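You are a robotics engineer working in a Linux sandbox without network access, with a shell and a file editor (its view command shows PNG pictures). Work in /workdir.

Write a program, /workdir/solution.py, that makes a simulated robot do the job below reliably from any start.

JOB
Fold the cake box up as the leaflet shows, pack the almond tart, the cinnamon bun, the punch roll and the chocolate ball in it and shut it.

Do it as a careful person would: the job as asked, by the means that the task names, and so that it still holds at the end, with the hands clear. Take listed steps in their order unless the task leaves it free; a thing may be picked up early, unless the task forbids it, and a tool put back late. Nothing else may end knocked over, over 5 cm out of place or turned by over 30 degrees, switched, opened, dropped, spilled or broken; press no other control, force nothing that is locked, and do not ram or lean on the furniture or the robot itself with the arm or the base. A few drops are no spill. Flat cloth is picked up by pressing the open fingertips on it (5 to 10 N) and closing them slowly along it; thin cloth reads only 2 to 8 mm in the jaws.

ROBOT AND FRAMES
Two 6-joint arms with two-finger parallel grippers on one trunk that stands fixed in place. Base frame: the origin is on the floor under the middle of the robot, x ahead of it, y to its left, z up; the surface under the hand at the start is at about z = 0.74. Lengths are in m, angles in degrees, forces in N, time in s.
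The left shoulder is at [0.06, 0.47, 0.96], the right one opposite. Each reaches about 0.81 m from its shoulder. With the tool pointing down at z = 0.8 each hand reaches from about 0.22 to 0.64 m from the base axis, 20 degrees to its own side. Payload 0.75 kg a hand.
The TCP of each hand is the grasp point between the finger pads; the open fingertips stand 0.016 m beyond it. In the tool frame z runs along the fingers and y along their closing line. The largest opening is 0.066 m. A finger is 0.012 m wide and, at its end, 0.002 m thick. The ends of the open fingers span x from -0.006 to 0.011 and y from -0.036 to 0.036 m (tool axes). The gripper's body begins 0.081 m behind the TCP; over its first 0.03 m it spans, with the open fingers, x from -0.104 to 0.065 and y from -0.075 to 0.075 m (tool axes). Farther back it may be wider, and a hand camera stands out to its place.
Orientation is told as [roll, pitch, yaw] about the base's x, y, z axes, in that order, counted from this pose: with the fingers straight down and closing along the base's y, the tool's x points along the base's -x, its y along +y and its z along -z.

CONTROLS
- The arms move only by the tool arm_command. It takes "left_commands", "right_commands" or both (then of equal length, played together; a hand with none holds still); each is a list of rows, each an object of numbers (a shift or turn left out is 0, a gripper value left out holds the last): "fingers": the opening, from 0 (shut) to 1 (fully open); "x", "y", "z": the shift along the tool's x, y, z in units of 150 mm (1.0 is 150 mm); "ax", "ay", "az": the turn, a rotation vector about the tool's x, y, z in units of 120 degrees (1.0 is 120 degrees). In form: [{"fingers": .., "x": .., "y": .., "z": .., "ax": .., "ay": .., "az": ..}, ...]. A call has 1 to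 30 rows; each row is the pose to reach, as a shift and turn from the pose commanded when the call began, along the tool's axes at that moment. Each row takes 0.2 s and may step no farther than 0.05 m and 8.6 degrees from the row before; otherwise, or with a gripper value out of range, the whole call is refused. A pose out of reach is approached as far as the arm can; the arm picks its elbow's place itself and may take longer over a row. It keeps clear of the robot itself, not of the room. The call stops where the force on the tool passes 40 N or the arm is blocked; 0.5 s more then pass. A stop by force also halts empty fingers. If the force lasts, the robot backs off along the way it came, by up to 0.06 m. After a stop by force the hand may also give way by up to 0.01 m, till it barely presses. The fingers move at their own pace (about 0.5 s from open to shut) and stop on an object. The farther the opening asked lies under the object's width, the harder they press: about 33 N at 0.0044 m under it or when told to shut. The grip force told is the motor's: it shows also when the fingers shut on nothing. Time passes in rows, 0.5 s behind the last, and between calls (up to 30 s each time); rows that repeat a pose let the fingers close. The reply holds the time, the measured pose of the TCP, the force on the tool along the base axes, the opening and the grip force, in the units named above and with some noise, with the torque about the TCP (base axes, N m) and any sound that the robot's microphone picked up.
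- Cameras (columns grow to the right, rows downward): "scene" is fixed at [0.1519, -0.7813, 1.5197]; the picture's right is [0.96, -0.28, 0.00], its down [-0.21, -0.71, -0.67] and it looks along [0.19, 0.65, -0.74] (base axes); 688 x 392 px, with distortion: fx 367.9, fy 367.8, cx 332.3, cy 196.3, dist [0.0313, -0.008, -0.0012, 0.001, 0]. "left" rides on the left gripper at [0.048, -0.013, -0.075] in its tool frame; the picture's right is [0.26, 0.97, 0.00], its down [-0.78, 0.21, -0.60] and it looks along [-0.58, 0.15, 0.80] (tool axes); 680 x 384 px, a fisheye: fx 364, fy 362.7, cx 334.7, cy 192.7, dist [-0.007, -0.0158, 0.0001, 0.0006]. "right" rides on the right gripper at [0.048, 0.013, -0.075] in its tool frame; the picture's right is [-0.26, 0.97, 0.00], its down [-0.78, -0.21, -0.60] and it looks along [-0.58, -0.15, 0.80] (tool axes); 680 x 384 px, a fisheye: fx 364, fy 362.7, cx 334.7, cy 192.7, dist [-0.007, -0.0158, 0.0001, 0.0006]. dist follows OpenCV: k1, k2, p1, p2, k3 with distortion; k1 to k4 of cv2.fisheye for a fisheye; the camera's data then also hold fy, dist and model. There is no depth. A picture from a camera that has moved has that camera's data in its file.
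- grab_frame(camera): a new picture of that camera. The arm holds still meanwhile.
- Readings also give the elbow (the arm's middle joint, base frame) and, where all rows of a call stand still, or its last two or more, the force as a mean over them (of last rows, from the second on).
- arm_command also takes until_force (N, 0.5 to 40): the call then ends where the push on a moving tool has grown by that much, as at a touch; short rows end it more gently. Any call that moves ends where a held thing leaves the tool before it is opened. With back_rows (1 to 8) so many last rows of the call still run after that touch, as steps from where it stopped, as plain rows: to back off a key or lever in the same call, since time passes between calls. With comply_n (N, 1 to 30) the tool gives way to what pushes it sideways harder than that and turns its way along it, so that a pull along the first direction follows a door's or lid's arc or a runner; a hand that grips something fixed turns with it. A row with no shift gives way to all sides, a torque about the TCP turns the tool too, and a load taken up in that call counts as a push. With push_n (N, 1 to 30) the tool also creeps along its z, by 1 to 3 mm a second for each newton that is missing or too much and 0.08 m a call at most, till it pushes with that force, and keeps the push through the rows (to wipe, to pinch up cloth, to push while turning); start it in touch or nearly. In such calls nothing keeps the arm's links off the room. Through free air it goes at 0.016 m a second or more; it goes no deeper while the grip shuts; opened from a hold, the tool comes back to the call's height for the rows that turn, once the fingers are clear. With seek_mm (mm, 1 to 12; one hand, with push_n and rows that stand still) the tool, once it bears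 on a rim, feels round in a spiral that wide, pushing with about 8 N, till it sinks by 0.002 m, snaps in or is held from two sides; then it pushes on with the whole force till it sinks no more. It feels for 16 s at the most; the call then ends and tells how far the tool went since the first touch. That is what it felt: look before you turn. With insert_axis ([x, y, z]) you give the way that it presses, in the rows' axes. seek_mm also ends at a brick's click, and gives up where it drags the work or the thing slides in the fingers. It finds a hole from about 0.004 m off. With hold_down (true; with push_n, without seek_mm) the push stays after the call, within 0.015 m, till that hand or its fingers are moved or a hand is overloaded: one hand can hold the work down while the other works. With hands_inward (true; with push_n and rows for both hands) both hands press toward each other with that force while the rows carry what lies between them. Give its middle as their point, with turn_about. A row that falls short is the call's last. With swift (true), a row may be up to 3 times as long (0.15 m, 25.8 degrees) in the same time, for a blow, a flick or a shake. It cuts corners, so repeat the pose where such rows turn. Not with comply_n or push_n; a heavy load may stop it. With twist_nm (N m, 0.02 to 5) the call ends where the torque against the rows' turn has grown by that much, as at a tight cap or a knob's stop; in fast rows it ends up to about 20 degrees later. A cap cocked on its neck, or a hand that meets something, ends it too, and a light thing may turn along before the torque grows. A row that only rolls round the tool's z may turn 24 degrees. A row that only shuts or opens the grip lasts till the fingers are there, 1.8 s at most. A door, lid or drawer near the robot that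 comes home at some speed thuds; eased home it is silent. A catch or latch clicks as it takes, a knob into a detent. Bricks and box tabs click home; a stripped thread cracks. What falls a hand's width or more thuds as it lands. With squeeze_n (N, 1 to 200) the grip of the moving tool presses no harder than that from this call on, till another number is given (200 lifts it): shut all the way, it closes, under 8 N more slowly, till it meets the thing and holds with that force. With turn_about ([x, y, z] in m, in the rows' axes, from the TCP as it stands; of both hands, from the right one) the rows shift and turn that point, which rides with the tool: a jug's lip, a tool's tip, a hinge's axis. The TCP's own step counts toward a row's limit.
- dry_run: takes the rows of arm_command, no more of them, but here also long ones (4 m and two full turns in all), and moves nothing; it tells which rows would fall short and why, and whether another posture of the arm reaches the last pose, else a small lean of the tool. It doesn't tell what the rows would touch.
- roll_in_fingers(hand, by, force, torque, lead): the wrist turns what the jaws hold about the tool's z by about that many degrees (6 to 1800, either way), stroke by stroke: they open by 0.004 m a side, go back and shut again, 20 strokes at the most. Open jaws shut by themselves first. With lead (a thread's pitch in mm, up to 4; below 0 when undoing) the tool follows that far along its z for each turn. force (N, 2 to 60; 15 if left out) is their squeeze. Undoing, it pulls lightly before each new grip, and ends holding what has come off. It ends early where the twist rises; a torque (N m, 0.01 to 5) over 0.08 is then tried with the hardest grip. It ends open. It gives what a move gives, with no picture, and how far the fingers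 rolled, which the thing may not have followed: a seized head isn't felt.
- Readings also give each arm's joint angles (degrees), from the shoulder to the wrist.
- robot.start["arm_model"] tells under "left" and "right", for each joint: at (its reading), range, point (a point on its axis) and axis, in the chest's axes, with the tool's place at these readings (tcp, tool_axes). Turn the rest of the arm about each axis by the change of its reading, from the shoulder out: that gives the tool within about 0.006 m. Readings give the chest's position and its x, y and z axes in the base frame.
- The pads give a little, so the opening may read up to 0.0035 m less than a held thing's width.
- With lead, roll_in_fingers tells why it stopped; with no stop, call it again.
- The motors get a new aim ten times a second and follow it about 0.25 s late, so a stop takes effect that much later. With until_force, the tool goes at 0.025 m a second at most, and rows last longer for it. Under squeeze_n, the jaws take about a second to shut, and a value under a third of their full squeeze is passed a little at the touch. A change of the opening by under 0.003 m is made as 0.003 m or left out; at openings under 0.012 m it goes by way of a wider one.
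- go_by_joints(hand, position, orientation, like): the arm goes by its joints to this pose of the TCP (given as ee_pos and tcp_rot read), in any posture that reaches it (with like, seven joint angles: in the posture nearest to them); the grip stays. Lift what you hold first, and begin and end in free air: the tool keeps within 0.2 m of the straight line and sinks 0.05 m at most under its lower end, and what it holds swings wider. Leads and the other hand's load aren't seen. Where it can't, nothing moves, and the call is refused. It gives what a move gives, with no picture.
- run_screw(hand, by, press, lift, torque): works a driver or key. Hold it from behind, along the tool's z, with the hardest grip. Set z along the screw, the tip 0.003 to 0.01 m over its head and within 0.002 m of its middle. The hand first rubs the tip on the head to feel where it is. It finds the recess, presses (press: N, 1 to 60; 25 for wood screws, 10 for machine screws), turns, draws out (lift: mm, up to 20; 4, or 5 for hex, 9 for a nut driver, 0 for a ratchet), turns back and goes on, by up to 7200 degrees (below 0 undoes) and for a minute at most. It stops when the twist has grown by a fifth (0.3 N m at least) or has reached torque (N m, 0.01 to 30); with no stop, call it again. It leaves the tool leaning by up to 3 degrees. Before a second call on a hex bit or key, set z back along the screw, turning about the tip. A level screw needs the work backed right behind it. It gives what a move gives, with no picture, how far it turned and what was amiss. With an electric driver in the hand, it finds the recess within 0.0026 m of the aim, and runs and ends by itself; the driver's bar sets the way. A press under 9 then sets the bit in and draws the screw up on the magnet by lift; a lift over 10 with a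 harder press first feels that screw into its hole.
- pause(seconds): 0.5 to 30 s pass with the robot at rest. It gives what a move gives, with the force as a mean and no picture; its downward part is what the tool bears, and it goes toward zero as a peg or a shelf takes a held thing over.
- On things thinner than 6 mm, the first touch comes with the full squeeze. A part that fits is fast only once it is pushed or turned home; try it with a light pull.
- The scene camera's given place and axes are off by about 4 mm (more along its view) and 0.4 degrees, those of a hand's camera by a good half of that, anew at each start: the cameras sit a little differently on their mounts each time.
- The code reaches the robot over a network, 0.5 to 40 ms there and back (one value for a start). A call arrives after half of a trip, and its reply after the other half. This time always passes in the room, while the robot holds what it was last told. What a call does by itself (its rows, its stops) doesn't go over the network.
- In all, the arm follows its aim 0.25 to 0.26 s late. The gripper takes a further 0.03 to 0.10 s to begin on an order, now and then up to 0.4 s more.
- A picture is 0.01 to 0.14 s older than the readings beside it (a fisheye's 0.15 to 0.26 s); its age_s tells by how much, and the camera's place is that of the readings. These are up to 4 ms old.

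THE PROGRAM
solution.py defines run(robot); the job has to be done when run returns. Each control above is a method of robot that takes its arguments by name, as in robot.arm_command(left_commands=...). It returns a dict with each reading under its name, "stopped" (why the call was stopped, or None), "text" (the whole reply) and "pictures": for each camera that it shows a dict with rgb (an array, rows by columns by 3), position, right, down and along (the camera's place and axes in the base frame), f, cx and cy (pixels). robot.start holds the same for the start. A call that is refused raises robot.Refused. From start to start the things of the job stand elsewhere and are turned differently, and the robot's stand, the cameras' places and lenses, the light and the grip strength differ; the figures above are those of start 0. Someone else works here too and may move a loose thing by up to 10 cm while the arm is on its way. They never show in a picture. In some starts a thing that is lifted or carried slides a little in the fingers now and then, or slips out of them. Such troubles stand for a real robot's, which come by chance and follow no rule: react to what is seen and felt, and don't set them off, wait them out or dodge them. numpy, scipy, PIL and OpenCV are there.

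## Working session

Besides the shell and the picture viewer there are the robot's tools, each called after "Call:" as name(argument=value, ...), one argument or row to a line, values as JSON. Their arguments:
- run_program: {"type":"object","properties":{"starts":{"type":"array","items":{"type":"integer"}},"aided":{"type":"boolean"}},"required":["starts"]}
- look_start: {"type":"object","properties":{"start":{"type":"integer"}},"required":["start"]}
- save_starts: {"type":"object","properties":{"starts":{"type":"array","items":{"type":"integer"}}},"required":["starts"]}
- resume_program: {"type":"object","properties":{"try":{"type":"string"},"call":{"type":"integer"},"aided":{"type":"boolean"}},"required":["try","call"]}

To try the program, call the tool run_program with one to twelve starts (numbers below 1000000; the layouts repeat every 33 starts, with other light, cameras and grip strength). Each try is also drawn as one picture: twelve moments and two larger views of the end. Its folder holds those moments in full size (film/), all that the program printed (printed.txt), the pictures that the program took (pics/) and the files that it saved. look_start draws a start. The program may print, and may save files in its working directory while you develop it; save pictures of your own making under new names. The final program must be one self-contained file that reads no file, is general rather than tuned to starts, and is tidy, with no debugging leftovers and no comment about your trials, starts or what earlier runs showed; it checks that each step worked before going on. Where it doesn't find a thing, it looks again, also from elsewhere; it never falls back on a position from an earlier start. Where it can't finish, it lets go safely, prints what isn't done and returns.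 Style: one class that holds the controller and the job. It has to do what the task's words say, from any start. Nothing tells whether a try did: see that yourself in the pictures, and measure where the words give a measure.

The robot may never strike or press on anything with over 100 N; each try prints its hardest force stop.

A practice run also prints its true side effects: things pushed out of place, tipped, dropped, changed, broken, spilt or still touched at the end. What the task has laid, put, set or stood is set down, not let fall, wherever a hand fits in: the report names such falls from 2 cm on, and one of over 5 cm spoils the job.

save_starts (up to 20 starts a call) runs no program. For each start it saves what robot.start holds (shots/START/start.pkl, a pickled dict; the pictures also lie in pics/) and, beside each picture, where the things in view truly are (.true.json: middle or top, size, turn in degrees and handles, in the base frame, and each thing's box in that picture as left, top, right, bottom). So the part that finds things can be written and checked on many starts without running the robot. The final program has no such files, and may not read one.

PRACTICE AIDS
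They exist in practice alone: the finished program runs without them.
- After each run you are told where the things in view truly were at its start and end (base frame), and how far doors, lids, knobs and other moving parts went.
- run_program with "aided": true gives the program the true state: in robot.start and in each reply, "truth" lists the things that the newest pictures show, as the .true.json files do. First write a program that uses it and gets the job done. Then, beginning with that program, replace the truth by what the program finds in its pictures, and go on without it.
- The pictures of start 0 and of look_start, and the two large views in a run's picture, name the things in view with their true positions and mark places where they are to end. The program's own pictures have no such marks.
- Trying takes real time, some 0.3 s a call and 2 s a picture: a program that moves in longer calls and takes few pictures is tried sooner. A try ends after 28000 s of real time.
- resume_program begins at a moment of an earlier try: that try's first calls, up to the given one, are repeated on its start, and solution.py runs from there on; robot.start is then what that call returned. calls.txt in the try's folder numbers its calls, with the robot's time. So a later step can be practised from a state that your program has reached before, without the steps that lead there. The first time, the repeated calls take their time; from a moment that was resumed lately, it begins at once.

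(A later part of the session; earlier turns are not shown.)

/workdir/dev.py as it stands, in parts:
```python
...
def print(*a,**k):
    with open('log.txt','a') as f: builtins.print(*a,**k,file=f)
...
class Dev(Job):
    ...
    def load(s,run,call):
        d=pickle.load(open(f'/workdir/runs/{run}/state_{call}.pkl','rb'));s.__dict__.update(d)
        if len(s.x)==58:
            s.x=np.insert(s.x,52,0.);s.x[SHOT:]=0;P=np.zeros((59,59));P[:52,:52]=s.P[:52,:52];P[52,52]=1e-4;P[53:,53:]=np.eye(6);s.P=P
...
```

```bash
cd /workdir && sed -n 760,1080p job.py; cat dev.py
```

```text
        """One left fingertip presses the lid home."""
        self.hover('left', *self.on_lid(80, 31, 5, 66)[:2], 150)
        self.move('left', [self.on_lid(78, 31, 5, 66)])
        for lid, force in ((88, 2), (91, 4)):
            self.move('left', [self.on_lid(lid, 31, 5, 66)], speed=5, spin=4, press=force, wait=1)
            self.note(f'home {lid}', 'left')  # DEV

    def leave_lid(self, hand):
        """Draws a hand away along its fingers, slowly since the lid may follow, and lifts it."""
        p, R = self.tool(hand)
        if p[2] < TABLE + 215:
            p = p - 70 * R[:, 2]
            with suppress(Stopped):
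                self.move(hand, [(*self.leaned(hand, p, R), 66)], speed=10)
                self.move(hand, [(*self.leaned(hand, np.r_[(p - 50 * R[:, 2])[:2], max(p[2], TABLE + 200)], R), None)])

    def see_lid(self, states):
        """Finds from the front how the lid stands; returns whether it is down with its flap in, hiding the pastries."""
        guesses = [dict(zip(('back', 'lid', 'flap'), state)) for state in states]
        shot = self.inspect(self.at([0, -70, 0]), turn(EZ, self.x[BOX + 2] + 90) @ DOWN, guesses=guesses, doubt=6, hand='left', height=250)
        shown = max(self.spot_pastry(shot, name, self.at([*PASTRIES[name][3], 0]), 15)[1] for name in PASTRIES)
        self.log('shown', shown)  # DEV
        return self.angle('back') > 82 and self.angle('back', 'lid') > 165 and self.angle('flap') > 75 and shown < 0.5

    def shut_lid(self):
        if self.angle('back', 'lid') < 70:
            self.lower_lid()
        else:
            self.front_box()
        self.back_box()
        for most in (108, 112, 116, 112):
            self.leave_lid('left')
            if self.see_lid(LID_DOWN):
                return self.press_lid()
            with suppress(Stopped):
                self.take_lid(min(self.angle('back', 'lid') - 87, 72))
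                self.tuck_flap(most)

    # ---- the pastries

    def scan(self, x, yaw):
        """Sweeps the table with the hand cameras for the missing pastries and for free room."""
        scores = {name: 0.55 for name in PASTRIES if name not in self.places}
        for y in (330, 190, 50, -80, -220):
            hand, other = HANDS[::1 if y > 0 else -1]
            if y < 0 and min(scores.values(), default=1) > 0.7:
                break
            self.park(other)
            if self.overlook(hand, np.array([x, y, TABLE]), turn(EZ, yaw * SIDE[hand]) @ DOWN, 260):
                shot = self.photo(hand)
                self.bare = np.maximum(self.bare, self.colours(shot, MAP_CORNER, MAP_SHAPE, MAP_STEP, 0)['bare'])
                for name in scores:
                    place, score = self.spot_pastry(shot, name, np.array([460, y]), 265)
                    if score > scores[name]:
                        scores[name], self.places[name] = score, place
        self.log('scan', {n[:5]: (round(v, 2), self.places.get(n)) for n, v in scores.items()})  # DEV

    def look_at(self, name):
        """Looks closely at where a pastry was last seen; returns the hand that has found it there, if any."""
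        for _ in range(3):
            target = np.r_[self.places[name][:2], TABLE]
            far = {hand: np.linalg.norm((target - SHOULDER[hand])[:2]) for hand in HANDS}
            hand, other = HANDS[::1 if far['left'] < max(680, far['right']) else -1]
            self.park(other)
            for _ in self.vantages(hand, target, turn(EZ, (90 if target[0] < 300 else 30) * SIDE[hand]) @ DOWN):
                shot = self.photo(hand)
                place, score = self.spot_pastry(shot, name, target, 30)
                self.seen_pastry(shot, name, place, score)  # DEV
                if score > 0.55 and abs(place[:2] - target[:2]).max() < 22:
                    self.places[name] = place
                    return hand
                place, score = self.spot_pastry(shot, name, target, 140)
                if score > 0.65:
                    self.places[name] = place
                    break
            else:
                return None
        return None

    def find(self, name):
        """Finds a pastry, searching the table if it is not where it was; returns the hand that is best placed for it."""
        for sweep in (None, (400, 90), (480, 40), (320, 110)):
            if sweep:
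                self.places.pop(name, None)
                self.scan(*sweep)
            hand = name in self.places and self.look_at(name)
            if hand:
                return hand
        raise Trouble(f'the {name} is not found')

    def room(self, point, but):
        """How far a point lies from the box's walls, once they stand, and from all pastries but one."""
        gaps = [np.linalg.norm(point[:2] - place[:2]) - PASTRIES[name][0] / 2 for name, place in self.places.items() if name != but]
        if self.angle('front') > 45:
            gaps.append(abs(abs(self.in_box(point)).max() - 83) - 8)
        return min(gaps, default=200)

    def in_box(self, point):
        return (point[:2] - self.x[BOX:BOX + 2]) @ turn(EZ, self.x[BOX + 2])[:2, :2]

    def off_side(self, point, margin=0.0):
        """How far a point lies outside the part of the table where pastries wait, clear of the work and in easy reach."""
        card = self.in_box(point) - EDGE_PLACE[:, :2] if self.angle('front') < 45 else np.array([[200.0, 0]])
        misses = [175 - point[1], 265 - point[0], np.linalg.norm(point[:2] - SHOULDER['left'][:2]) - 590,
                  50 - np.linalg.norm(card, axis=1).min()]
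        return np.maximum(np.array(misses) + margin, 0).sum()

    def grasps(self, hand, name):
        """The ways to grip a pastry across its width, as (cost, TCP, axes, opening), the best first."""
        length, width, height = PASTRIES[name][:3]
        centre, is_round, found = np.r_[self.places[name][:2], TABLE + height / 2], length < width + 5, []
        outward = np.cross(unit(np.r_[(centre - SHOULDER[hand])[:2], 0]), EZ)
        for spin in range(0, 360, 20) if is_round else (55, 70, 90, 110, 125, 235, 250, 270, 290, 305):
            across = turn(EZ, self.places[name][2] + spin) @ EX
            for lean in range(0, 46, 3):
                R = turn(EY if centre[0] < 270 else outward, lean) @ np.c_[np.cross(across, -EZ), across, -EZ]
                slant = abs(R[2, 1])
                gap = min(66, width + np.clip(30 - 55 * slant, 10, 22))
                depth = (height / 2 - 4 + 3 * slant - gap / 2 * slant) / -R[2, 2]
                p = centre - R @ (TIP - depth * EZ)
                if self.reaches(hand, p, R):
                    room = min(self.room(centre + s * (gap / 2 + 9) * across, name) for s in (1, -1))
                    cost = 80 * slant + 0.5 * lean + 4 * max(20 - room, 0) + (0 if is_round else abs(spin % 180 - 90)) \
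                        + 0.05 * abs(self.joints_for(hand, p, R)[5]) + 100 * (R[2, 0] > 0.6)
                    found.append((cost, p, R, gap))
                    break
        return sorted(found, key=lambda grasp: grasp[0])

    def take(self, hand, name, p, R, gap):
        """Makes sure that a pastry is still there, and closes the fingers gently on it."""
        self.hover(hand, p + 90 * R[:, 2] / R[2, 2], R)
        self.move(hand, [(p + 45 * R[:, 2] / R[2, 2], R, gap)])
        shot = self.photo(hand)
        place, score = self.spot_pastry(shot, name, self.places[name], 30)
        self.seen_pastry(shot, name, place, score)  # DEV
        if score < 0.35 or np.linalg.norm((place - self.places[name])[:2]) > 12:
            return False
        self.move(hand, [(p - 6 * R[:, 2], R, gap), (p, R, gap)], wait=1)
        self.trim(hand, 2, 1)
        for wait in (9, 2, 2, 2):
            before = self.opening(hand)
            self.move(hand, [(p, R, 0)], steady=True, wait=wait, squeeze_n=SQUEEZE)
            self.note('gripped', hand)  # DEV
            if wait < 9 and before - self.opening(hand) < 1:
                break
        return self.holds(hand, name)

    def transfer(self, hand, name, grasp, way, spot):
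        """Carries a pastry along (TCP, axes) poses and sets it down at the last, which puts it at `spot`."""
        try:
            if self.take(hand, name, *grasp):
                for poses, speed, place in ((way[:1], 25, self.places[name]), (way[1:-1], 25, spot), (way[-1:], 5, spot)):
                    self.move(hand, [(*pose, 0) for pose in poses], speed=speed, wait=1, again=0)
                    self.note('carrying', hand)  # DEV
                    if not self.holds(hand, name):
                        break
                    self.places[name][:2] = place[:2]
        except Stopped:
            here, R = self.tool(hand)
            self.places[name][:2] = here[:2]
            if self.holds(hand, name) and here[2] > way[-1][0][2] + 8:
                with suppress(Stopped):
                    self.move(hand, [(np.r_[here[:2], way[-1][0][2]], R, 0)], speed=8, wait=1)
        p, R = self.tool(hand, self.goal[hand])
        gap = min(66, max(self.opening(hand), PASTRIES[name][1]) + 8)
        self.move(hand, [(p, R, gap)], steady=True, wait=2)
        self.move(hand, [(p - 30 * R[:, 2], R, gap), (*self.leaned(hand, p - 30 * R[:, 2] + 60 * EZ, R), gap)], squeeze_n=200)

    def holds(self, hand, name):
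        return abs(self.opening(hand) - PASTRIES[name][1] + 2) < 12 and self.grip(hand) > 0.3 * SQUEEZE

    def set_aside(self, hand, name, attempt):
        """Moves a pastry to free room among the waiting ones, or as near to there as this hand gets."""
        centre = self.places[name][:2].copy()
        free = cv2.erode(filled(self.bare, 2), np.ones((7, 7)), borderValue=0) > 0.5
        spots = [spot for spot in MAP_CORNER + MAP_STEP * np.argwhere(free) if self.room(spot, name) > 58]
        spots.sort(key=lambda spot: 10 * self.off_side(spot, 25) + np.linalg.norm(spot - centre))
        grasps = self.grasps(hand, name)
        for _, p, R, gap in grasps[attempt:] + grasps[:attempt]:
            for spot in spots:
                end = p + np.r_[spot - centre, 1]
                if self.reaches(hand, end, R):
                    self.log('aside', name, hand, centre, spot, R[2], gap)  # DEV
                    way = [(p + 40 * EZ, R), (end + 40 * EZ, R), (end + 8 * EZ, R), (end, R)]
                    return self.transfer(hand, name, (p, R, gap), way, spot)
        raise Trouble(f'the {name} is out of reach')

    def stow(self, name):
        """Sets a pastry into its corner of the box, with the fingers closing along the diagonal."""
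        corner = np.array([*PASTRIES[name][3], 0])
        centre, spot, plans = np.r_[self.places[name][:2], TABLE], self.at(corner), []
        for cost, p, R, gap in self.grasps('left', name):
            for across in (self.along(corner), self.along(-corner)):
                spin = wrap(np.degrees(np.arctan2(across[1], across[0]) - np.arctan2(R[1, 1], R[0, 1])))
                end, axes = spot + turn(EZ, spin) @ (p - centre) + 3 * EZ, turn(EZ, spin) @ R
                first, last = self.joints_for('left', p, R), self.joints_for('left', end + 62 * EZ, axes)
                if last is not None and abs(last[5]) < 165 and abs(last[5] - first[5]) < 170:
                    plans.append((cost + 0.1 * abs(spin), p, R, gap, end, axes))
        if not plans:
            raise Trouble('the box is out of reach')
        _, p, R, gap, end, axes = min(plans, key=lambda plan: plan[0])
        # The pastry stays low until it nears the box's wall.
        middle = self.at([0, 0, 0])
        near = p + max(0, 1 - 170 / np.linalg.norm((p - middle)[:2])) * np.r_[(middle - p)[:2], 0]
        way = [(p + 40 * EZ, R), (near + 40 * EZ, R), (near + 66 * EZ, R), (near + 66 * EZ, R), (end + 63 * EZ, axes),
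               (end + 8 * EZ, axes), (end, axes)]
        self.transfer('left', name, (p, R, gap), way, spot)

    def clear_away(self, name):
        """Brings a pastry to where it waits for the box."""
        for attempt in range(6):
            hand = self.find(name)
            if not self.off_side(self.places[name]):
                return
            self.set_aside(hand, name, attempt // 2)
        raise Trouble(f'the {name} stays in the way')

    def pack(self, name):
        for attempt in range(7):
            if abs(self.in_box(self.places[name])).max() > 80:
                self.park('right')
                self.inspect(self.at([0, -20, 0]), turn(EZ, -30) @ DOWN, hand='left')
            hand = self.find(name)
            place = self.in_box(self.places[name])
            if np.linalg.norm(place - PASTRIES[name][3]) < 20:
                return
            if abs(place).max() > 80 and self.off_side(self.places[name], -25):
                self.set_aside(hand, name, attempt // 2)
            else:
                self.stow(name)
        raise Trouble(f'the {name} does not get into the box')

    # ---- the job

    def prepare(self):
        self.find_blank()
        for hand, other in (HANDS[::-1], HANDS):
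            self.park(other)
            self.calibrate(hand)
        self.scan(400, 90)
        for name in PASTRIES:
            self.clear_away(name)
        self.park('left')
        x, y, yaw = STATIONS['sides']
        self.drag(np.array([x - 0.6 * max(wrap(self.x[BOX + 2] - yaw), 0), np.clip(self.x[BOX + 1], y - 50, y)]))

    def fold_sides(self):
        self.fold_wall('side+')
        self.carry('sides', 'side+')
        self.fold_wall('side-')

    def fold_front_ears(self):
        self.carry('ears')
        self.fold_ear('ear+')
        self.fold_ear('ear-')

    def fold_front_walls(self):
        self.lift_flap('inner')
        self.carry('front')
        self.fold_front()

    def fold_back_ears(self):
        self.carry('lid')
        self.fold_heels()

    def fold_lid_flaps(self):
        self.lift_flap('flap')
        self.fold_wall('wing+', 173, 87)
        self.carry('far wing')
        self.fold_wall('wing-', 173, 87)

    def fold_back_wall(self):
        self.carry('front', 'front')
        self.raise_lid()

    def pack_pastries(self):
        self.carry('packing', 'front')
        for name in PASTRIES:
            self.pack(name)

    def shut_box(self):
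        self.park('left')
        self.survey()
        for _ in range(3):
            with suppress(Stopped):
                self.shut_lid()
            for hand in HANDS:
                self.leave_lid(hand)
                self.park(hand)
            self.call('pause', seconds=10)
            if self.see_lid(LID_DOWN + LID_UP) and self.angle('back', 'lid') > 176.5:
                return
        raise Trouble('the lid does not stay shut')

    def steps(self):
        return [self.prepare, self.fold_sides, self.fold_front_ears, self.fold_front_walls, self.fold_back_ears,
                self.fold_lid_flaps, self.fold_back_wall, self.pack_pastries, self.shut_box]

    def withdraw(self):
        """Lets go of whatever the hands touch and takes them away."""
        for hand in HANDS:
            with suppress(Trouble):
                if self.tool(hand)[0][2] < TABLE + 150:
                    self.take_off(hand, 66)
            with suppress(Trouble):
                self.park(hand)

    def run(self):
        steps = self.steps()
        try:
            while steps:
                steps[0]()
                steps.pop(0)
        except Trouble as trouble:
            print(f'Stopped because {trouble}. Not done:', ', '.join(step.__name__.replace('_', ' ') for step in steps))
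        self.withdraw()
from job import *
import pickle,os,glob,time
np.set_printoptions(precision=1,suppress=True,linewidth=220)
TN={'front':'front wall','top':'wall top','inner':'inner wall','back':'back wall','lid':'lid','flap':'lid flap','side+':'right side','side-':'left side','ear+':'right front ear','ear-':'left front ear','heel+':'right back ear','heel-':'left back ear','wing+':'right lid wing','wing-':'left lid wing'}
import builtins
def print(*a,**k):
    with open('log.txt','a') as f: builtins.print(*a,**k,file=f)
say=builtins.print
class Dev(Job):
    def log(s,*a): print(f'[{s.calls}]',*a)
    def T(s): return {t['name']:t for t in getattr(s,'reply',s.reading).get('truth',[])}
    def true_angles(s):
        T=s.T();return {k:T['cake box '+v]['now'] for k,v in TN.items() if 'cake box '+v in T}
    def true_x(s):
        T=s.T();x=s.x.copy()
        for k,v in s.true_angles().items(): x[CREASE[k]]=v
        F=panel_frames(np.r_[np.zeros(BOX+3),x[BOX+3:]]);a=[];b=[]
        PV={'side+':(83.5,0),'side-':(-83.5,0),'front':(0,-87.1),'back':(0,87.1),'lid':(0,139.3),'top':(0,-139.2),'flap':(0,307)}
        for k,v in PV.items():
            t=T.get('cake box '+TN[k])
            if k in('lid','flap') and 'cake box back wall' not in T and abs(x[CREASE['flap']])>5: continue
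            if t: R,o=F[k];a.append((R@[*v,0]+o)[:2]);b.append(1000*np.array(t['pivot'][:2]))
        if 'cake box' in T: a.append([0,0]);b.append(1000*np.array(T['cake box']['centre'][:2]))
        if len(a)<2: return x
        a=np.array(a)@[1,1j];b=np.array(b)@[1,1j]
        r=((b-b.mean())*np.conj(a-a.mean())).sum();r/=abs(r);o=b.mean()-r*a.mean()
        x[BOX:BOX+3]=[o.real,o.imag,x[BOX+2]+wrap(np.degrees(np.angle(r))-x[BOX+2])];return x
    def watch(s,tag=''):
        s.photo('scene');s.note('watch '+tag)
    def true_places(s):
        if not hasattr(s,'places'): s.places={}
        for n,t in s.T().items():
            if n in PASTRIES: s.places[n]=np.array([t['centre'][0]*1000,t['centre'][1]*1000,t['yaw']])
    def track(s): s.x=s.true_x()
    def note(s,tag,hand='right',name=None):
        x=s.true_x();p,Rt=s.tool(hand);op=s.opening(hand);r=s.reading;a=s.true_angles();F=np.array(r[hand+'_contact_force'])
        tips=[p+Rt@(TIP+[0,k*op/2,0]) for k in (1,-1)];extra=[l for l in r['text'].split('\n') if not l.startswith(('left','right','chest','time','stop'))]
        if name in FLAPS:
            cr=FLAPS[name][0];parent,_,ax,_=PANELS[cr[0]];R,t=panel_frames(x)[parent];c=t+R@[*np.mean([PANELS[k][1] for k in cr],0),0];u=unit(np.cross(EZ,R@[*ax,0.]))
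            tips=sorted([(round(float((v-c)@u),1),round(float(v[2]-TABLE),1)) for v in tips])
            print(f'[{s.calls}] {name} {tag}: in {tips[0]} out {tips[1]} op {op:.1f} g {s.grip(hand)} F {F@u:.0f},{F[2]:.0f} |',*[a.get(n) for n in (['front']+cr if name=='inner' else cr)],*extra)
        else:
            R,t=panel_frames(x)['floor'];b=s.T().get('cake box',{})
            print(f'[{s.calls}] {tag}: tips',*[(v-t)@R+EZ for v in tips],f'op {op:.1f} g {s.grip(hand)} F',np.round(F@R),'| box',x[BOX:BOX+3],b.get('tilt',''),' '.join(f'{k} {v:.0f}' for k,v in a.items() if (k in name if name else abs(v)>2 and k not in getattr(s,'quiet',()))),*extra)
    def seen(s,shot,share,creases=()):
        x=s.true_x();a=s.true_angles()
        print(f'[{s.calls}] see {shot["name"]} {share:.2f} box',s.x[BOX:BOX+3],'err',(s.x-x)[BOX:BOX+3],{k:(round(s.angle(k)),round(a.get(k,-99))) for k in CREASE if k in creases or abs(s.angle(k)-a.get(k,s.angle(k)))>3},s.scores if len(getattr(s,'scores',[]))>1 else '')
        s.draw(shot)
    def seen_pastry(s,shot,name,place,score):
        t=s.T().get(name);print(f'[{s.calls}] pastry {name} {shot["name"]} {score:.2f}',place,'err',place-np.r_[1000*np.array(t['centre'][:2]),t['yaw']] if t else '', t.get('tilt','') if t else '')
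    def play(s,first=0,last=99):
        t0=time.time();done=[]
        try:
            for step in s.steps()[first:last]:
                print('==',step.__name__);step();s.save(step.__name__);done.append(f'{s.calls}')
        except Trouble as e: print('TROUBLE',e);say('TROUBLE in',step.__name__,e,'call',s.calls)
        say('checkpoints',*done,'real',int(time.time()-t0))
        s.withdraw()
    def draw(s,shot,tag=''):
        im=(255*(shot['rgb'][...,::-1]/255.)**0.8).astype(np.uint8);im=cv2.resize(im,None,fx=2,fy=2,interpolation=cv2.INTER_CUBIC)
        here,n,off,found=s.debug
        for u,v,o,f in zip(here,n,off,found):
            cv2.circle(im,tuple(np.int32(u*2+.5)),3,(0,200,0) if f and abs(o)<1.5 else (0,0,255) if f else (255,0,0),-1)
        cv2.putText(im,str(s.calls),(5,40),0,1.4,(0,255,0),3)
        cv2.imwrite(f'fit_{s.calls:04d}{tag}.jpg',im)
    def photo(s,name):
        shot=super().photo(name);pickle.dump((shot,s.x.copy(),s.P.copy(),s.true_x(),s.T()),open(f'shot_{s.calls:04d}.pkl','wb'));return shot
    def save(s,tag=''):
        d={k:v for k,v in s.__dict__.items() if k not in('robot',)};pickle.dump(d,open(f'state_{s.calls}.pkl','wb'));print('checkpoint',tag,s.calls,'t',s.reading['time'])
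    def load(s,run,call):
        d=pickle.load(open(f'/workdir/runs/{run}/state_{call}.pkl','rb'));s.__dict__.update(d)
        if len(s.x)==58:
            s.x=np.insert(s.x,52,0.);s.x[SHOT:]=0;P=np.zeros((59,59));P[:52,:52]=s.P[:52,:52];P[52,52]=1e-4;P[53:,53:]=np.eye(6);s.P=P
    def resume(s,last=99):
        """Finds the checkpoint whose readings match the resumed moment and plays on from there."""
        st=s.robot.start;best=None
        key=lambda r:np.r_[r['time']/20,r['left_ee_pos'],r['right_ee_pos'],np.array(r['left_tcp_rot'])/100]
        start=os.getcwd().split('_start')[-1].split('_')[0]
        for f in glob.glob(f'/workdir/runs/*_start{start}/log.txt'):
            if int(f.split('/')[-2][:3])<77: continue
            for l in open(f):
                if l.startswith('checkpoint'):
                    _,tag,call,_,t=l.split()
                    if abs(float(t)-st['time'])<25:
                        run=f.split('/')[-2];r=pickle.load(open(f'/workdir/runs/{run}/state_{call}.pkl','rb'))['reading'];d=np.abs(key(r)-key(st))[1:].sum()
                        if best is None or d<best[0]: best=(d,run,int(call),tag)
        say('resuming',best);s.load(best[1],best[2]);s.reading=st
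        first=[f.__name__ for f in s.steps()].index(best[3])+1
        s.play(first,first+last)
```

```bash
cd /workdir && cat lg.sh ll.sh off.py merge.py ed.py; ./ll.sh 083_start31 60 125 | head -50; python3 -c "
import pickle,cv2
s=pickle.load(open('runs/083_start31/shot_0102.pkl','rb'))[0]
cv2.imwrite('v.jpg',cv2.resize(s['rgb'][...,::-1],None,fx=1.5,fy=1.5))"
```

```text
#!/bin/bash
# lg.sh run from to [pattern] [width]
awk -v a=$2 -v b=$3 '{ if (match($0,/^\[[0-9]+\]/)) {n=substr($0,2,RLENGTH-2)+0; if (n>=a && n<=b) print} }' runs/$1/log.txt | grep -E "${4:-.}" | sed -E 's/ +/ /g; s/\[ /[/g; s/([0-9]\.[0-9])[0-9]{4,}/\1/g' | cut -c1-${5:-200}
#!/bin/bash
./lg.sh $1 ${2:-0} ${3:-9999} "${4:-.}" 500 | sed -E 's/ (front|top|inner|side[+-]|ear[+-]|heel[+-]) [0-9]+//g' | cut -c1-${5:-230}
from dev import *
class Fake:
    start=pickle.load(open('/workdir/shots/0/start.pkl','rb'))
def loadshot(run,call):
    shot,x,P,xt,T=pickle.load(open(glob.glob(f'/workdir/runs/{run:03d}_*/shot_{call:04d}.pkl')[0],'rb'))
    s=Dev(Fake());s.x=x.copy();s.P=P.copy();s.calls=call;s.reply={'truth':list(T.values())};return s,shot,xt
print=say
import re,sys
def clean(t): return ''.join(l for l in t.splitlines(True) if not l.rstrip().endswith('# DEV'))
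core,job=clean(open('/workdir/core.py').read()),clean(open('/workdir/job.py').read())
chead,cbody=core.split('class Core:\n')
jhead,jbody=job.split('class Job(Core):\n')
jhead=jhead.replace('from core import *\n\n','')
doc='''"""Folds a cake box up from its flat blank, packs four pastries in it and shuts it."""\n'''
cls='class Job:\n    """Keeps an estimate of the arms, the cameras and the box, fitted to pictures, and does the job with it."""\n\n'
out=doc+chead+jhead+cls+cbody.rstrip('\n')+'\n\n'+jbody.rstrip('\n')+'\n\n\ndef run(robot):\n    Job(robot).run()\n'
open(sys.argv[1] if len(sys.argv)>1 else '/workdir/final.py','w').write(out)
class F:
    def __init__(s,name): s.name=name;s.t=open(name).read()
    def rep(s,a,b,n=1):
        assert s.t.count(a)==n,(a,s.t.count(a));s.t=s.t.replace(a,b);return s
    def between(s,a,b,new):
        i=s.t.index(a);j=s.t.index(b,i+1);s.t=s.t[:i]+new+s.t[j:];return s
    def save(s): open(s.name,'w').write(s.t)
[67] scan {'almon': (0.55, None)}
[84] scan {'almon': (0.68, array([265. , 121.5, -38.9]))}
[88] pastry almond tart left 0.73 [265. 124.5 -46.1] err [1. -2.5 -3.1] 0
[98] aside almond tart left [265. 124.5] [290. 200.] [0. 0. -1.] 66
[102] pastry almond tart left -0.03 [268.1 95.6 63.6] err [4.1 -31.4 106.6] 0
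[107] pastry almond tart left 0.73 [265. 124.5 -45.4] err [1. -2.5 -2.4] 0
[117] aside almond tart left [265. 124.5] [290. 200.] [0. 0. -1.] 66
[121] pastry almond tart left -0.02 [267.1 95.6 43.7] err [3.1 -31.4 86.7] 0
```

View /workdir/v.jpg

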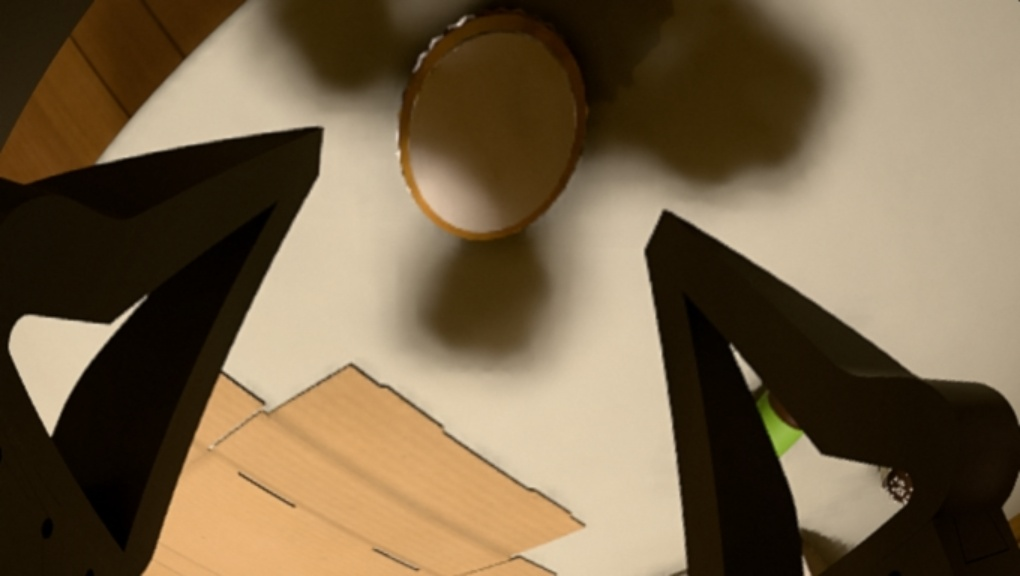

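```bash
cd /workdir && ./ll.sh 083_start29 0 1071 "punch|gripped|carrying" 200 | cut -c1-170 | grep -A7 "pastry punch" | head -60; grep -h "gripped" runs/08*/log.txt runs/07[78]*/log.txt | sed -E 's/.* op ([0-9.]+) g ([0-9.]+).*/\2/' | sort -n | awk '{a[NR]=$1} END{print NR,a[1],a[int(NR/2)],a[int(NR*.9)],a[int(NR*.97)],a[NR-2],a[NR-1],a[NR]}'
```

```text
[95] pastry punch roll left 0.91 [385. 66. -56.4] err [-4. 1. -179.4] 0
[106] aside punch roll left [385. 66.] [400. 210.] [0. 0. -1.] 47.0
[110] pastry punch roll left 0.91 [385.8 65.5 -55.6] err [-3.2 0.5 -178.6] 0
[113] gripped: tips [-210.9 -236.5 3.2] [-193.1 -239.2 3.2] op 18.0 g 0.3 F [0. -4. 0.] | box [393. -246.6 221.9] 0 
[114] gripped: tips [-210.8 -236.6 3.2] [-193.4 -239.2 3.2] op 17.6 g 4.0 F [-0. -4. 1.] | box [393. -246.6 221.9] 0 
[115] carrying: tips [-211.4 -238.6 44.5] [-194. -241.2 44.5] op 17.6 g 4.1 F [0. 1. -4.] | box [393. -246.6 221.9] 0 
[116] carrying: tips [-319.3 -335.2 11.6] [-301.8 -337.7 11.6] op 17.6 g 3.9 F [-0. 1. 2.] | box [393. -246.5 221.9] 0 
[117] carrying: tips [-319.2 -336.7 4. ] [-301.8 -339.2 4.1] op 17.6 g 3.7 F [0. -1. 1.] | box [393. -246.5 221.9] 0 
[123] pastry punch roll left 0.90 [397.6 212.4 -55.9] err [-4.4 0.4 -179.9] 0
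[946] gripped: tips [10.9 -298.9 1.9] [10.5 -261.9 1.8] op 37.0 g 5.3 F [1. -0. 2.] | box [361.2 9.1 179.4] 0 flap 56 wing+ 89
[947] gripped: tips [10.9 -298.6 1.8] [10.5 -262.2 1.8] op 36.4 g 3.7 F [0. 0. 3.] | box [361.2 9.1 179.4] 0 flap 56 wing+ 89
[948] carrying: tips [8. -298.6 44.8] [7.8 -262.2 44.9] op 36.4 g 3.8 F [1. 0. -7.] | box [361.2 9.1 179.4] 0 flap 56 wing+ 89
[949] carrying: tips [52.1 -50.5 15.2] [26.4 -25. 15.1] op 36.2 g 2.6 F [-1. 1. 2.] | box [361.2 9.1 179.4] 0 back 20
[950] carrying: tips [52.2 -50.6 6.2] [26.5 -25.1 6.1] op 36.2 g 2.7 F [0. 1. 2.] | box [361.2 9.1 179.4] 0 back 20
[987] gripped: tips [-115.8 -202.2 3.7] [-150.4 -173.2 3.6] op 45.2 g 8.2 F [-2. 2. 0.] | box [357.4 15.7 180.3] 0 flap 55 wing+ 89
[988] gripped: tips [-115.4 -202.4 3.9] [-150.4 -173.2 3.8] op 45.6 g 4.4 F [-1. 1. 0.] | box [357.4 15.7 180.3] 0 flap 55 wing+ 89
--
[1003] pastry punch roll left 0.90 [396.7 212.2 -55.9] err [-5.3 0.2 -179.9] 0
[1017] pastry punch roll left 0.84 [397.8 212.4 -55.7] err [-4.2 0.4 -179.7] 0
[1020] gripped: tips [-49.1 -201. 3.1] [-34.7 -191.5 3. ] op 17.2 g 6.2 F [-1. 2. 3.] | box [357.4 15.7 180.3] 0 flap 55 wing+ 89
[1021] gripped: tips [-49. -200.8 3.1] [-34.5 -191.3 3.1] op 17.4 g 3.7 F [-2. 2. 0.] | box [357.4 15.7 180.3] 0 flap 55 wing+ 89
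[1022] carrying: tips [-47.2 -202.5 45.8] [-32.6 -192.9 45.8] op 17.4 g 3.3 F [0. -0. -5.] | box [357.4 15.7 180.3] 0 flap 55 wing+ 89
[1023] carrying: tips [37. 25.8 14.7] [49.3 38.1 14.6] op 17.4 g 4.0 F [1. -3. 2.] | box [357.4 15.7 180.3] 0 back 20
[1024] carrying: tips [36.4 26.6 7.3] [48.7 39. 7.2] op 17.4 g 3.5 F [-1. 0. 2.] | box [357.4 15.7 180.3] 0 back 20
[1030] pastry punch roll left 0.87 [315.2 -16.9 -45.6] err [-1.8 0.1 -180.6] 0
[1061] gripped: tips [19.6 -189.8 4.1] [48.6 -165.9 4.3] op 37.6 g 3.7 F [3. -4. 3.] | box [357.4 15.7 180.3] 0 flap 55
[1062] gripped: tips [19.6 -189.8 4.1] [48.6 -165.9 4.3] op 37.6 g 4.2 F [3. -4. 2.] | box [357.4 15.7 180.3] 0 flap 55
[1063] carrying: tips [20.5 -191.4 43.7] [49.6 -167.5 43.8] op 37.6 g 4.2 F [-1. 0. -5.] | box [357.4 15.7 180.3] 0 flap 55
[1064] carrying: tips [-46.4 -55. 16.7] [-20. -28.3 16.9] op 37.6 g 4.4 F [-1. 1. 2.] | box [357.4 15.7 180.3] 0 back 20
[1065] carrying: tips [-45.4 -55.9 7.6] [-18.9 -29.2 7.7] op 37.6 g 4.8 F [-0. -2. 3.] | box [357.4 15.7 180.3] 0 back 20
397 0.3 3.3 4.9 8.1 10.4 10.4 11.3
```

```bash
cd /workdir && python3 - <<'E'
import pickle,glob
for f in sorted(glob.glob('runs/083_start29/shot_*.pkl')):
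    T=pickle.load(open(f,'rb'))[4]
    t=T.get('punch roll')
    if t: print(f[-8:-4],{k:v for k,v in t.items() if k not in('name','box','boxes')})
E
```

```text
0001 {'centre': [0.389, 0.065, 0.752], 'size': [0.068, 0.025, 0.025], 'yaw': 123.0, 'tilt': 0, 'foot_top_z': [0.74, 0.765]}
0005 {'centre': [0.389, 0.065, 0.752], 'size': [0.068, 0.025, 0.025], 'yaw': 123.0, 'tilt': 0, 'foot_top_z': [0.74, 0.765]}
0008 {'centre': [0.389, 0.065, 0.752], 'size': [0.068, 0.025, 0.025], 'yaw': 123.0, 'tilt': 0, 'foot_top_z': [0.74, 0.765]}
0011 {'centre': [0.389, 0.065, 0.752], 'size': [0.068, 0.025, 0.025], 'yaw': 123.0, 'tilt': 0, 'foot_top_z': [0.74, 0.765]}
0014 {'centre': [0.389, 0.065, 0.752], 'size': [0.068, 0.025, 0.025], 'yaw': 123.0, 'tilt': 0, 'foot_top_z': [0.74, 0.765]}
0017 {'centre': [0.389, 0.065, 0.752], 'size': [0.068, 0.025, 0.025], 'yaw': 123.0, 'tilt': 0, 'foot_top_z': [0.74, 0.765]}
0022 {'centre': [0.389, 0.065, 0.752], 'size': [0.068, 0.025, 0.025], 'yaw': 123.0, 'tilt': 0, 'foot_top_z': [0.74, 0.765]}
0025 {'centre': [0.389, 0.065, 0.752], 'size': [0.068, 0.025, 0.025], 'yaw': 123.0, 'tilt': 0, 'foot_top_z': [0.74, 0.765]}
0028 {'centre': [0.389, 0.065, 0.752], 'size': [0.068, 0.025, 0.025], 'yaw': 123.0, 'tilt': 0, 'foot_top_z': [0.74, 0.765]}
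0031 {'centre': [0.389, 0.065, 0.752], 'size': [0.068, 0.025, 0.025], 'yaw': 123.0, 'tilt': 0, 'foot_top_z': [0.74, 0.765]}
0034 {'centre': [0.389, 0.065, 0.752], 'size': [0.068, 0.025, 0.025], 'yaw': 123.0, 'tilt': 0, 'foot_top_z': [0.74, 0.765]}
0037 {'centre': [0.389, 0.065, 0.752], 'size': [0.068, 0.025, 0.025], 'yaw': 123.0, 'tilt': 0, 'foot_top_z': [0.74, 0.765]}
0040 {'centre': [0.389, 0.065, 0.752], 'size': [0.068, 0.025, 0.025], 'yaw': 123.0, 'tilt': 0, 'foot_top_z': [0.74, 0.765]}
0043 {'centre': [0.389, 0.065, 0.752], 'size': [0.068, 0.025, 0.025], 'yaw': 123.0, 'tilt': 0, 'foot_top_z': [0.74, 0.765]}
0047 {'centre': [0.389, 0.065, 0.752], 'size': [0.068, 0.025, 0.025], 'yaw': 123.0, 'tilt': 0, 'foot_top_z': [0.74, 0.765]}
0050 {'centre': [0.389, 0.065, 0.752], 'size': [0.068, 0.025, 0.025], 'yaw': 123.0, 'tilt': 0, 'foot_top_z': [0.74, 0.765]}
0054 {'centre': [0.389, 0.065, 0.752], 'size': [0.068, 0.025, 0.025], 'yaw': 123.0, 'tilt': 0, 'foot_top_z': [0.74, 0.765]}
0057 {'centre': [0.389, 0.065, 0.752], 'size': [0.068, 0.025, 0.025], 'yaw': 123.0, 'tilt': 0, 'foot_top_z': [0.74, 0.765]}
0080 {'centre': [0.389, 0.065, 0.752], 'size': [0.068, 0.025, 0.025], 'yaw': 123.0, 'tilt': 0, 'foot_top_z': [0.74, 0.765]}
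0092 {'centre': [0.389, 0.065, 0.752], 'size': [0.068, 0.025, 0.025], 'yaw': 123.0, 'tilt': 0, 'foot_top_z': [0.74, 0.765]}
0095 {'centre': [0.389, 0.065, 0.752], 'size': [0.068, 0.025, 0.025], 'yaw': 123.0, 'tilt': 0, 'foot_top_z': [0.74, 0.765]}
0110 {'centre': [0.389, 0.065, 0.752], 'size': [0.068, 0.025, 0.025], 'yaw': 123.0, 'tilt': 0, 'foot_top_z': [0.74, 0.765]}
0123 {'centre': [0.402, 0.212, 0.753], 'size': [0.068, 0.025, 0.025], 'yaw': 124.0, 'tilt': 0, 'foot_top_z': [0.74, 0.765]}
0126 {'centre': [0.402, 0.212, 0.753], 'size': [0.068, 0.025, 0.025], 'yaw': 124.0, 'tilt': 0, 'foot_top_z': [0.74, 0.765]}
0130 {'centre': [0.402, 0.212, 0.753], 'size': [0.068, 0.025, 0.025], 'yaw': 124.0, 'tilt': 0, 'foot_top_z': [0.74, 0.765]}
0139 {'centre': [0.402, 0.212, 0.753], 'size': [0.068, 0.025, 0.025], 'yaw': 124.0, 'tilt': 0, 'foot_top_z': [0.74, 0.765]}
0142 {'centre': [0.402, 0.212, 0.753], 'size': [0.068, 0.025, 0.025], 'yaw': 124.0, 'tilt': 0, 'foot_top_z': [0.74, 0.765]}
0145 {'centre': [0.402, 0.212, 0.753], 'size': [0.068, 0.025, 0.025], 'yaw': 124.0, 'tilt': 0, 'foot_top_z': [0.74, 0.765]}
0167 {'centre': [0.402, 0.212, 0.753], 'size': [0.068, 0.025, 0.025], 'yaw': 124.0, 'tilt': 0, 'foot_top_z': [0.74, 0.765]}
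0189 {'centre': [0.402, 0.212, 0.753], 'size': [0.068, 0.025, 0.025], 'yaw': 124.0, 'tilt': 0, 'foot_top_z': [0.74, 0.765]}
0211 {'centre': [0.402, 0.212, 0.753], 'size': [0.068, 0.025, 0.025], 'yaw': 124.0, 'tilt': 0, 'foot_top_z': [0.74, 0.765]}
0229 {'centre': [0.402, 0.212, 0.753], 'size': [0.068, 0.025, 0.025], 'yaw': 124.0, 'tilt': 0, 'foot_top_z': [0.74, 0.765]}
0240 {'centre': [0.402, 0.212, 0.753], 'size': [0.068, 0.025, 0.025], 'yaw': 124.0, 'tilt': 0, 'foot_top_z': [0.74, 0.765]}
0243 {'centre': [0.402, 0.212, 0.753], 'size': [0.068, 0.025, 0.025], 'yaw': 124.0, 'tilt': 0, 'foot_top_z': [0.74, 0.765]}
0246 {'centre': [0.402, 0.212, 0.753], 'size': [0.068, 0.025, 0.025], 'yaw': 124.0, 'tilt': 0, 'foot_top_z': [0.74, 0.765]}
0266 {'centre': [0.402, 0.212, 0.753], 'size': [0.068, 0.025, 0.025], 'yaw': 124.0, 'tilt': 0, 'foot_top_z': [0.74, 0.765]}
0289 {'centre': [0.402, 0.212, 0.753], 'size': [0.068, 0.025, 0.025], 'yaw': 124.0, 'tilt': 0, 'foot_top_z': [0.74, 0.765]}
0311 {'centre': [0.402, 0.212, 0.753], 'size': [0.068, 0.025, 0.025], 'yaw': 124.0, 'tilt': 0, 'foot_top_z': [0.74, 0.765]}
0331 {'centre': [0.402, 0.212, 0.753], 'size': [0.068, 0.025, 0.025], 'yaw': 124.0, 'tilt': 0, 'foot_top_z': [0.74, 0.765]}
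0342 {'centre': [0.402, 0.212, 0.753], 'size': [0.068, 0.025, 0.025], 'yaw': 124.0, 'tilt': 0, 'foot_top_z': [0.74, 0.765]}
0345 {'centre': [0.402, 0.212, 0.753], 'size': [0.068, 0.025, 0.025], 'yaw': 124.0, 'tilt': 0, 'foot_top_z': [0.74, 0.765]}
0355 {'centre': [0.402, 0.212, 0.753], 'size': [0.068, 0.025, 0.025], 'yaw': 124.0, 'tilt': 0, 'foot_top_z': [0.74, 0.765]}
0358 {'centre': [0.402, 0.212, 0.753], 'size': [0.068, 0.025, 0.025], 'yaw': 124.0, 'tilt': 0, 'foot_top_z': [0.74, 0.765]}
0370 {'centre': [0.402, 0.212, 0.753], 'size': [0.068, 0.025, 0.025], 'yaw': 124.0, 'tilt': 0, 'foot_top_z': [0.74, 0.765]}
0373 {'centre': [0.402, 0.212, 0.753], 'size': [0.068, 0.025, 0.025], 'yaw': 124.0, 'tilt': 0, 'foot_top_z': [0.74, 0.765]}
0376 {'centre': [0.402, 0.212, 0.753], 'size': [0.068, 0.025, 0.025], 'yaw': 124.0, 'tilt': 0, 'foot_top_z': [0.74, 0.765]}
0396 {'centre': [0.402, 0.212, 0.753], 'size': [0.068, 0.025, 0.025], 'yaw': 124.0, 'tilt': 0, 'foot_top_z': [0.74, 0.765]}
0417 {'centre': [0.402, 0.212, 0.753], 'size': [0.068, 0.025, 0.025], 'yaw': 124.0, 'tilt': 0, 'foot_top_z': [0.74, 0.765]}
0439 {'centre': [0.402, 0.212, 0.753], 'size': [0.068, 0.025, 0.025], 'yaw': 124.0, 'tilt': 0, 'foot_top_z': [0.74, 0.765]}
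0459 {'centre': [0.402, 0.212, 0.753], 'size': [0.068, 0.025, 0.025], 'yaw': 124.0, 'tilt': 0, 'foot_top_z': [0.74, 0.765]}
0470 {'centre': [0.402, 0.212, 0.753], 'size': [0.068, 0.025, 0.025], 'yaw': 124.0, 'tilt': 0, 'foot_top_z': [0.74, 0.765]}
0476 {'centre': [0.402, 0.212, 0.753], 'size': [0.068, 0.025, 0.025], 'yaw': 124.0, 'tilt': 0, 'foot_top_z': [0.74, 0.765]}
0488 {'centre': [0.402, 0.212, 0.753], 'size': [0.068, 0.025, 0.025], 'yaw': 124.0, 'tilt': 0, 'foot_top_z': [0.74, 0.765]}
0535 {'centre': [0.402, 0.212, 0.753], 'size': [0.068, 0.025, 0.025], 'yaw': 124.0, 'tilt': 0, 'foot_top_z': [0.74, 0.765]}
0546 {'centre': [0.402, 0.212, 0.753], 'size': [0.068, 0.025, 0.025], 'yaw': 124.0, 'tilt': 0, 'foot_top_z': [0.74, 0.765]}
0571 {'centre': [0.402, 0.212, 0.753], 'size': [0.068, 0.025, 0.025], 'yaw': 124.0, 'tilt': 0, 'foot_top_z': [0.74, 0.765]}
0574 {'centre': [0.402, 0.212, 0.753], 'size': [0.068, 0.025, 0.025], 'yaw': 124.0, 'tilt': 0, 'foot_top_z': [0.74, 0.765]}
0577 {'centre': [0.402, 0.212, 0.753], 'size': [0.068, 0.025, 0.025], 'yaw': 124.0, 'tilt': 0, 'foot_top_z': [0.74, 0.765]}
0598 {'centre': [0.402, 0.212, 0.753], 'size': [0.068, 0.025, 0.025], 'yaw': 124.0, 'tilt': 0, 'foot_top_z': [0.74, 0.765]}
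0601 {'centre': [0.402, 0.212, 0.753], 'size': [0.068, 0.025, 0.025], 'yaw': 124.0, 'tilt': 0, 'foot_top_z': [0.74, 0.765]}
0622 {'centre': [0.402, 0.212, 0.753], 'size': [0.068, 0.025, 0.025], 'yaw': 124.0, 'tilt': 0, 'foot_top_z': [0.74, 0.765]}
0644 {'centre': [0.402, 0.212, 0.753], 'size': [0.068, 0.025, 0.025], 'yaw': 124.0, 'tilt': 0, 'foot_top_z': [0.74, 0.765]}
0664 {'centre': [0.402, 0.212, 0.753], 'size': [0.068, 0.025, 0.025], 'yaw': 124.0, 'tilt': 0, 'foot_top_z': [0.74, 0.765]}
0667 {'centre': [0.402, 0.212, 0.753], 'size': [0.068, 0.025, 0.025], 'yaw': 124.0, 'tilt': 0, 'foot_top_z': [0.74, 0.765]}
0670 {'centre': [0.402, 0.212, 0.753], 'size': [0.068, 0.025, 0.025], 'yaw': 124.0, 'tilt': 0, 'foot_top_z': [0.74, 0.765]}
0694 {'centre': [0.402, 0.212, 0.753], 'size': [0.068, 0.025, 0.025], 'yaw': 124.0, 'tilt': 0, 'foot_top_z': [0.74, 0.765]}
0716 {'centre': [0.402, 0.212, 0.753], 'size': [0.068, 0.025, 0.025], 'yaw': 124.0, 'tilt': 0, 'foot_top_z': [0.74, 0.765]}
0739 {'centre': [0.402, 0.212, 0.753], 'size': [0.068, 0.025, 0.025], 'yaw': 124.0, 'tilt': 0, 'foot_top_z': [0.74, 0.765]}
0756 {'centre': [0.402, 0.212, 0.753], 'size': [0.068, 0.025, 0.025], 'yaw': 124.0, 'tilt': 0, 'foot_top_z': [0.74, 0.765]}
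0767 {'centre': [0.402, 0.212, 0.753], 'size': [0.068, 0.025, 0.025], 'yaw': 124.0, 'tilt': 0, 'foot_top_z': [0.74, 0.765]}
0770 {'centre': [0.402, 0.212, 0.753], 'size': [0.068, 0.025, 0.025], 'yaw': 124.0, 'tilt': 0, 'foot_top_z': [0.74, 0.765]}
0773 {'centre': [0.402, 0.212, 0.753], 'size': [0.068, 0.025, 0.025], 'yaw': 124.0, 'tilt': 0, 'foot_top_z': [0.74, 0.765]}
0796 {'centre': [0.402, 0.212, 0.753], 'size': [0.068, 0.025, 0.025], 'yaw': 124.0, 'tilt': 0, 'foot_top_z': [0.74, 0.765]}
0817 {'centre': [0.402, 0.212, 0.753], 'size': [0.068, 0.025, 0.025], 'yaw': 124.0, 'tilt': 0, 'foot_top_z': [0.74, 0.765]}
0839 {'centre': [0.402, 0.212, 0.753], 'size': [0.068, 0.025, 0.025], 'yaw': 124.0, 'tilt': 0, 'foot_top_z': [0.74, 0.765]}
0858 {'centre': [0.402, 0.212, 0.753], 'size': [0.068, 0.025, 0.025], 'yaw': 124.0, 'tilt': 0, 'foot_top_z': [0.74, 0.765]}
0875 {'centre': [0.402, 0.212, 0.753], 'size': [0.068, 0.025, 0.025], 'yaw': 124.0, 'tilt': 0, 'foot_top_z': [0.74, 0.765]}
0888 {'centre': [0.402, 0.212, 0.753], 'size': [0.068, 0.025, 0.025], 'yaw': 124.0, 'tilt': 0, 'foot_top_z': [0.74, 0.765]}
0908 {'centre': [0.402, 0.212, 0.753], 'size': [0.068, 0.025, 0.025], 'yaw': 124.0, 'tilt': 0, 'foot_top_z': [0.74, 0.765]}
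0921 {'centre': [0.402, 0.212, 0.753], 'size': [0.068, 0.025, 0.025], 'yaw': 124.0, 'tilt': 0, 'foot_top_z': [0.74, 0.765]}
0926 {'centre': [0.402, 0.212, 0.753], 'size': [0.068, 0.025, 0.025], 'yaw': 124.0, 'tilt': 0, 'foot_top_z': [0.74, 0.765]}
0929 {'centre': [0.402, 0.212, 0.753], 'size': [0.068, 0.025, 0.025], 'yaw': 124.0, 'tilt': 0, 'foot_top_z': [0.74, 0.765]}
0943 {'centre': [0.402, 0.212, 0.753], 'size': [0.068, 0.025, 0.025], 'yaw': 124.0, 'tilt': 0, 'foot_top_z': [0.74, 0.765]}
0956 {'centre': [0.402, 0.212, 0.753], 'size': [0.068, 0.025, 0.025], 'yaw': 124.0, 'tilt': 0, 'foot_top_z': [0.74, 0.765]}
0959 {'centre': [0.402, 0.212, 0.753], 'size': [0.068, 0.025, 0.025], 'yaw': 124.0, 'tilt': 0, 'foot_top_z': [0.74, 0.765]}
0962 {'centre': [0.402, 0.212, 0.753], 'size': [0.068, 0.025, 0.025], 'yaw': 124.0, 'tilt': 0, 'foot_top_z': [0.74, 0.765]}
0984 {'centre': [0.402, 0.212, 0.753], 'size': [0.068, 0.025, 0.025], 'yaw': 124.0, 'tilt': 0, 'foot_top_z': [0.74, 0.765]}
0997 {'centre': [0.402, 0.212, 0.753], 'size': [0.068, 0.025, 0.025], 'yaw': 124.0, 'tilt': 0, 'foot_top_z': [0.74, 0.765]}
1000 {'centre': [0.402, 0.212, 0.753], 'size': [0.068, 0.025, 0.025], 'yaw': 124.0, 'tilt': 0, 'foot_top_z': [0.74, 0.765]}
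1003 {'centre': [0.402, 0.212, 0.753], 'size': [0.068, 0.025, 0.025], 'yaw': 124.0, 'tilt': 0, 'foot_top_z': [0.74, 0.765]}
1017 {'centre': [0.402, 0.212, 0.753], 'size': [0.068, 0.025, 0.025], 'yaw': 124.0, 'tilt': 0, 'foot_top_z': [0.74, 0.765]}
1030 {'centre': [0.317, -0.017, 0.755], 'size': [0.068, 0.025, 0.025], 'yaw': 135.0, 'tilt': 0, 'foot_top_z': [0.742, 0.767]}
1033 {'centre': [0.317, -0.017, 0.755], 'size': [0.068, 0.025, 0.025], 'yaw': 135.0, 'tilt': 0, 'foot_top_z': [0.742, 0.767]}
1036 {'centre': [0.317, -0.017, 0.755], 'size': [0.068, 0.025, 0.025], 'yaw': 135.0, 'tilt': 0, 'foot_top_z': [0.742, 0.767]}
1058 {'centre': [0.317, -0.017, 0.755], 'size': [0.068, 0.025, 0.025], 'yaw': 135.0, 'tilt': 0, 'foot_top_z': [0.742, 0.767]}
1071 {'centre': [0.318, -0.016, 0.755], 'size': [0.068, 0.025, 0.025], 'yaw': 135.0, 'tilt': 0, 'foot_top_z': [0.742, 0.767]}
1075 {'centre': [0.318, -0.016, 0.755], 'size': [0.068, 0.025, 0.025], 'yaw': 135.0, 'tilt': 0, 'foot_top_z': [0.742, 0.767]}
1093 {'centre': [0.318, -0.015, 0.755], 'size': [0.068, 0.025, 0.025], 'yaw': 135.0, 'tilt': 0, 'foot_top_z': [0.742, 0.767]}
1111 {'centre': [0.32, -0.015, 0.755], 'size': [0.068, 0.025, 0.025], 'yaw': 136.0, 'tilt': 0, 'foot_top_z': [0.742, 0.767]}
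1129 {'centre': [0.32, -0.015, 0.755], 'size': [0.068, 0.025, 0.025], 'yaw': 136.0, 'tilt': 0, 'foot_top_z': [0.742, 0.767]}
1143 {'centre': [0.32, -0.015, 0.755], 'size': [0.068, 0.025, 0.025], 'yaw': 136.0, 'tilt': 0, 'foot_top_z': [0.742, 0.767]}
```

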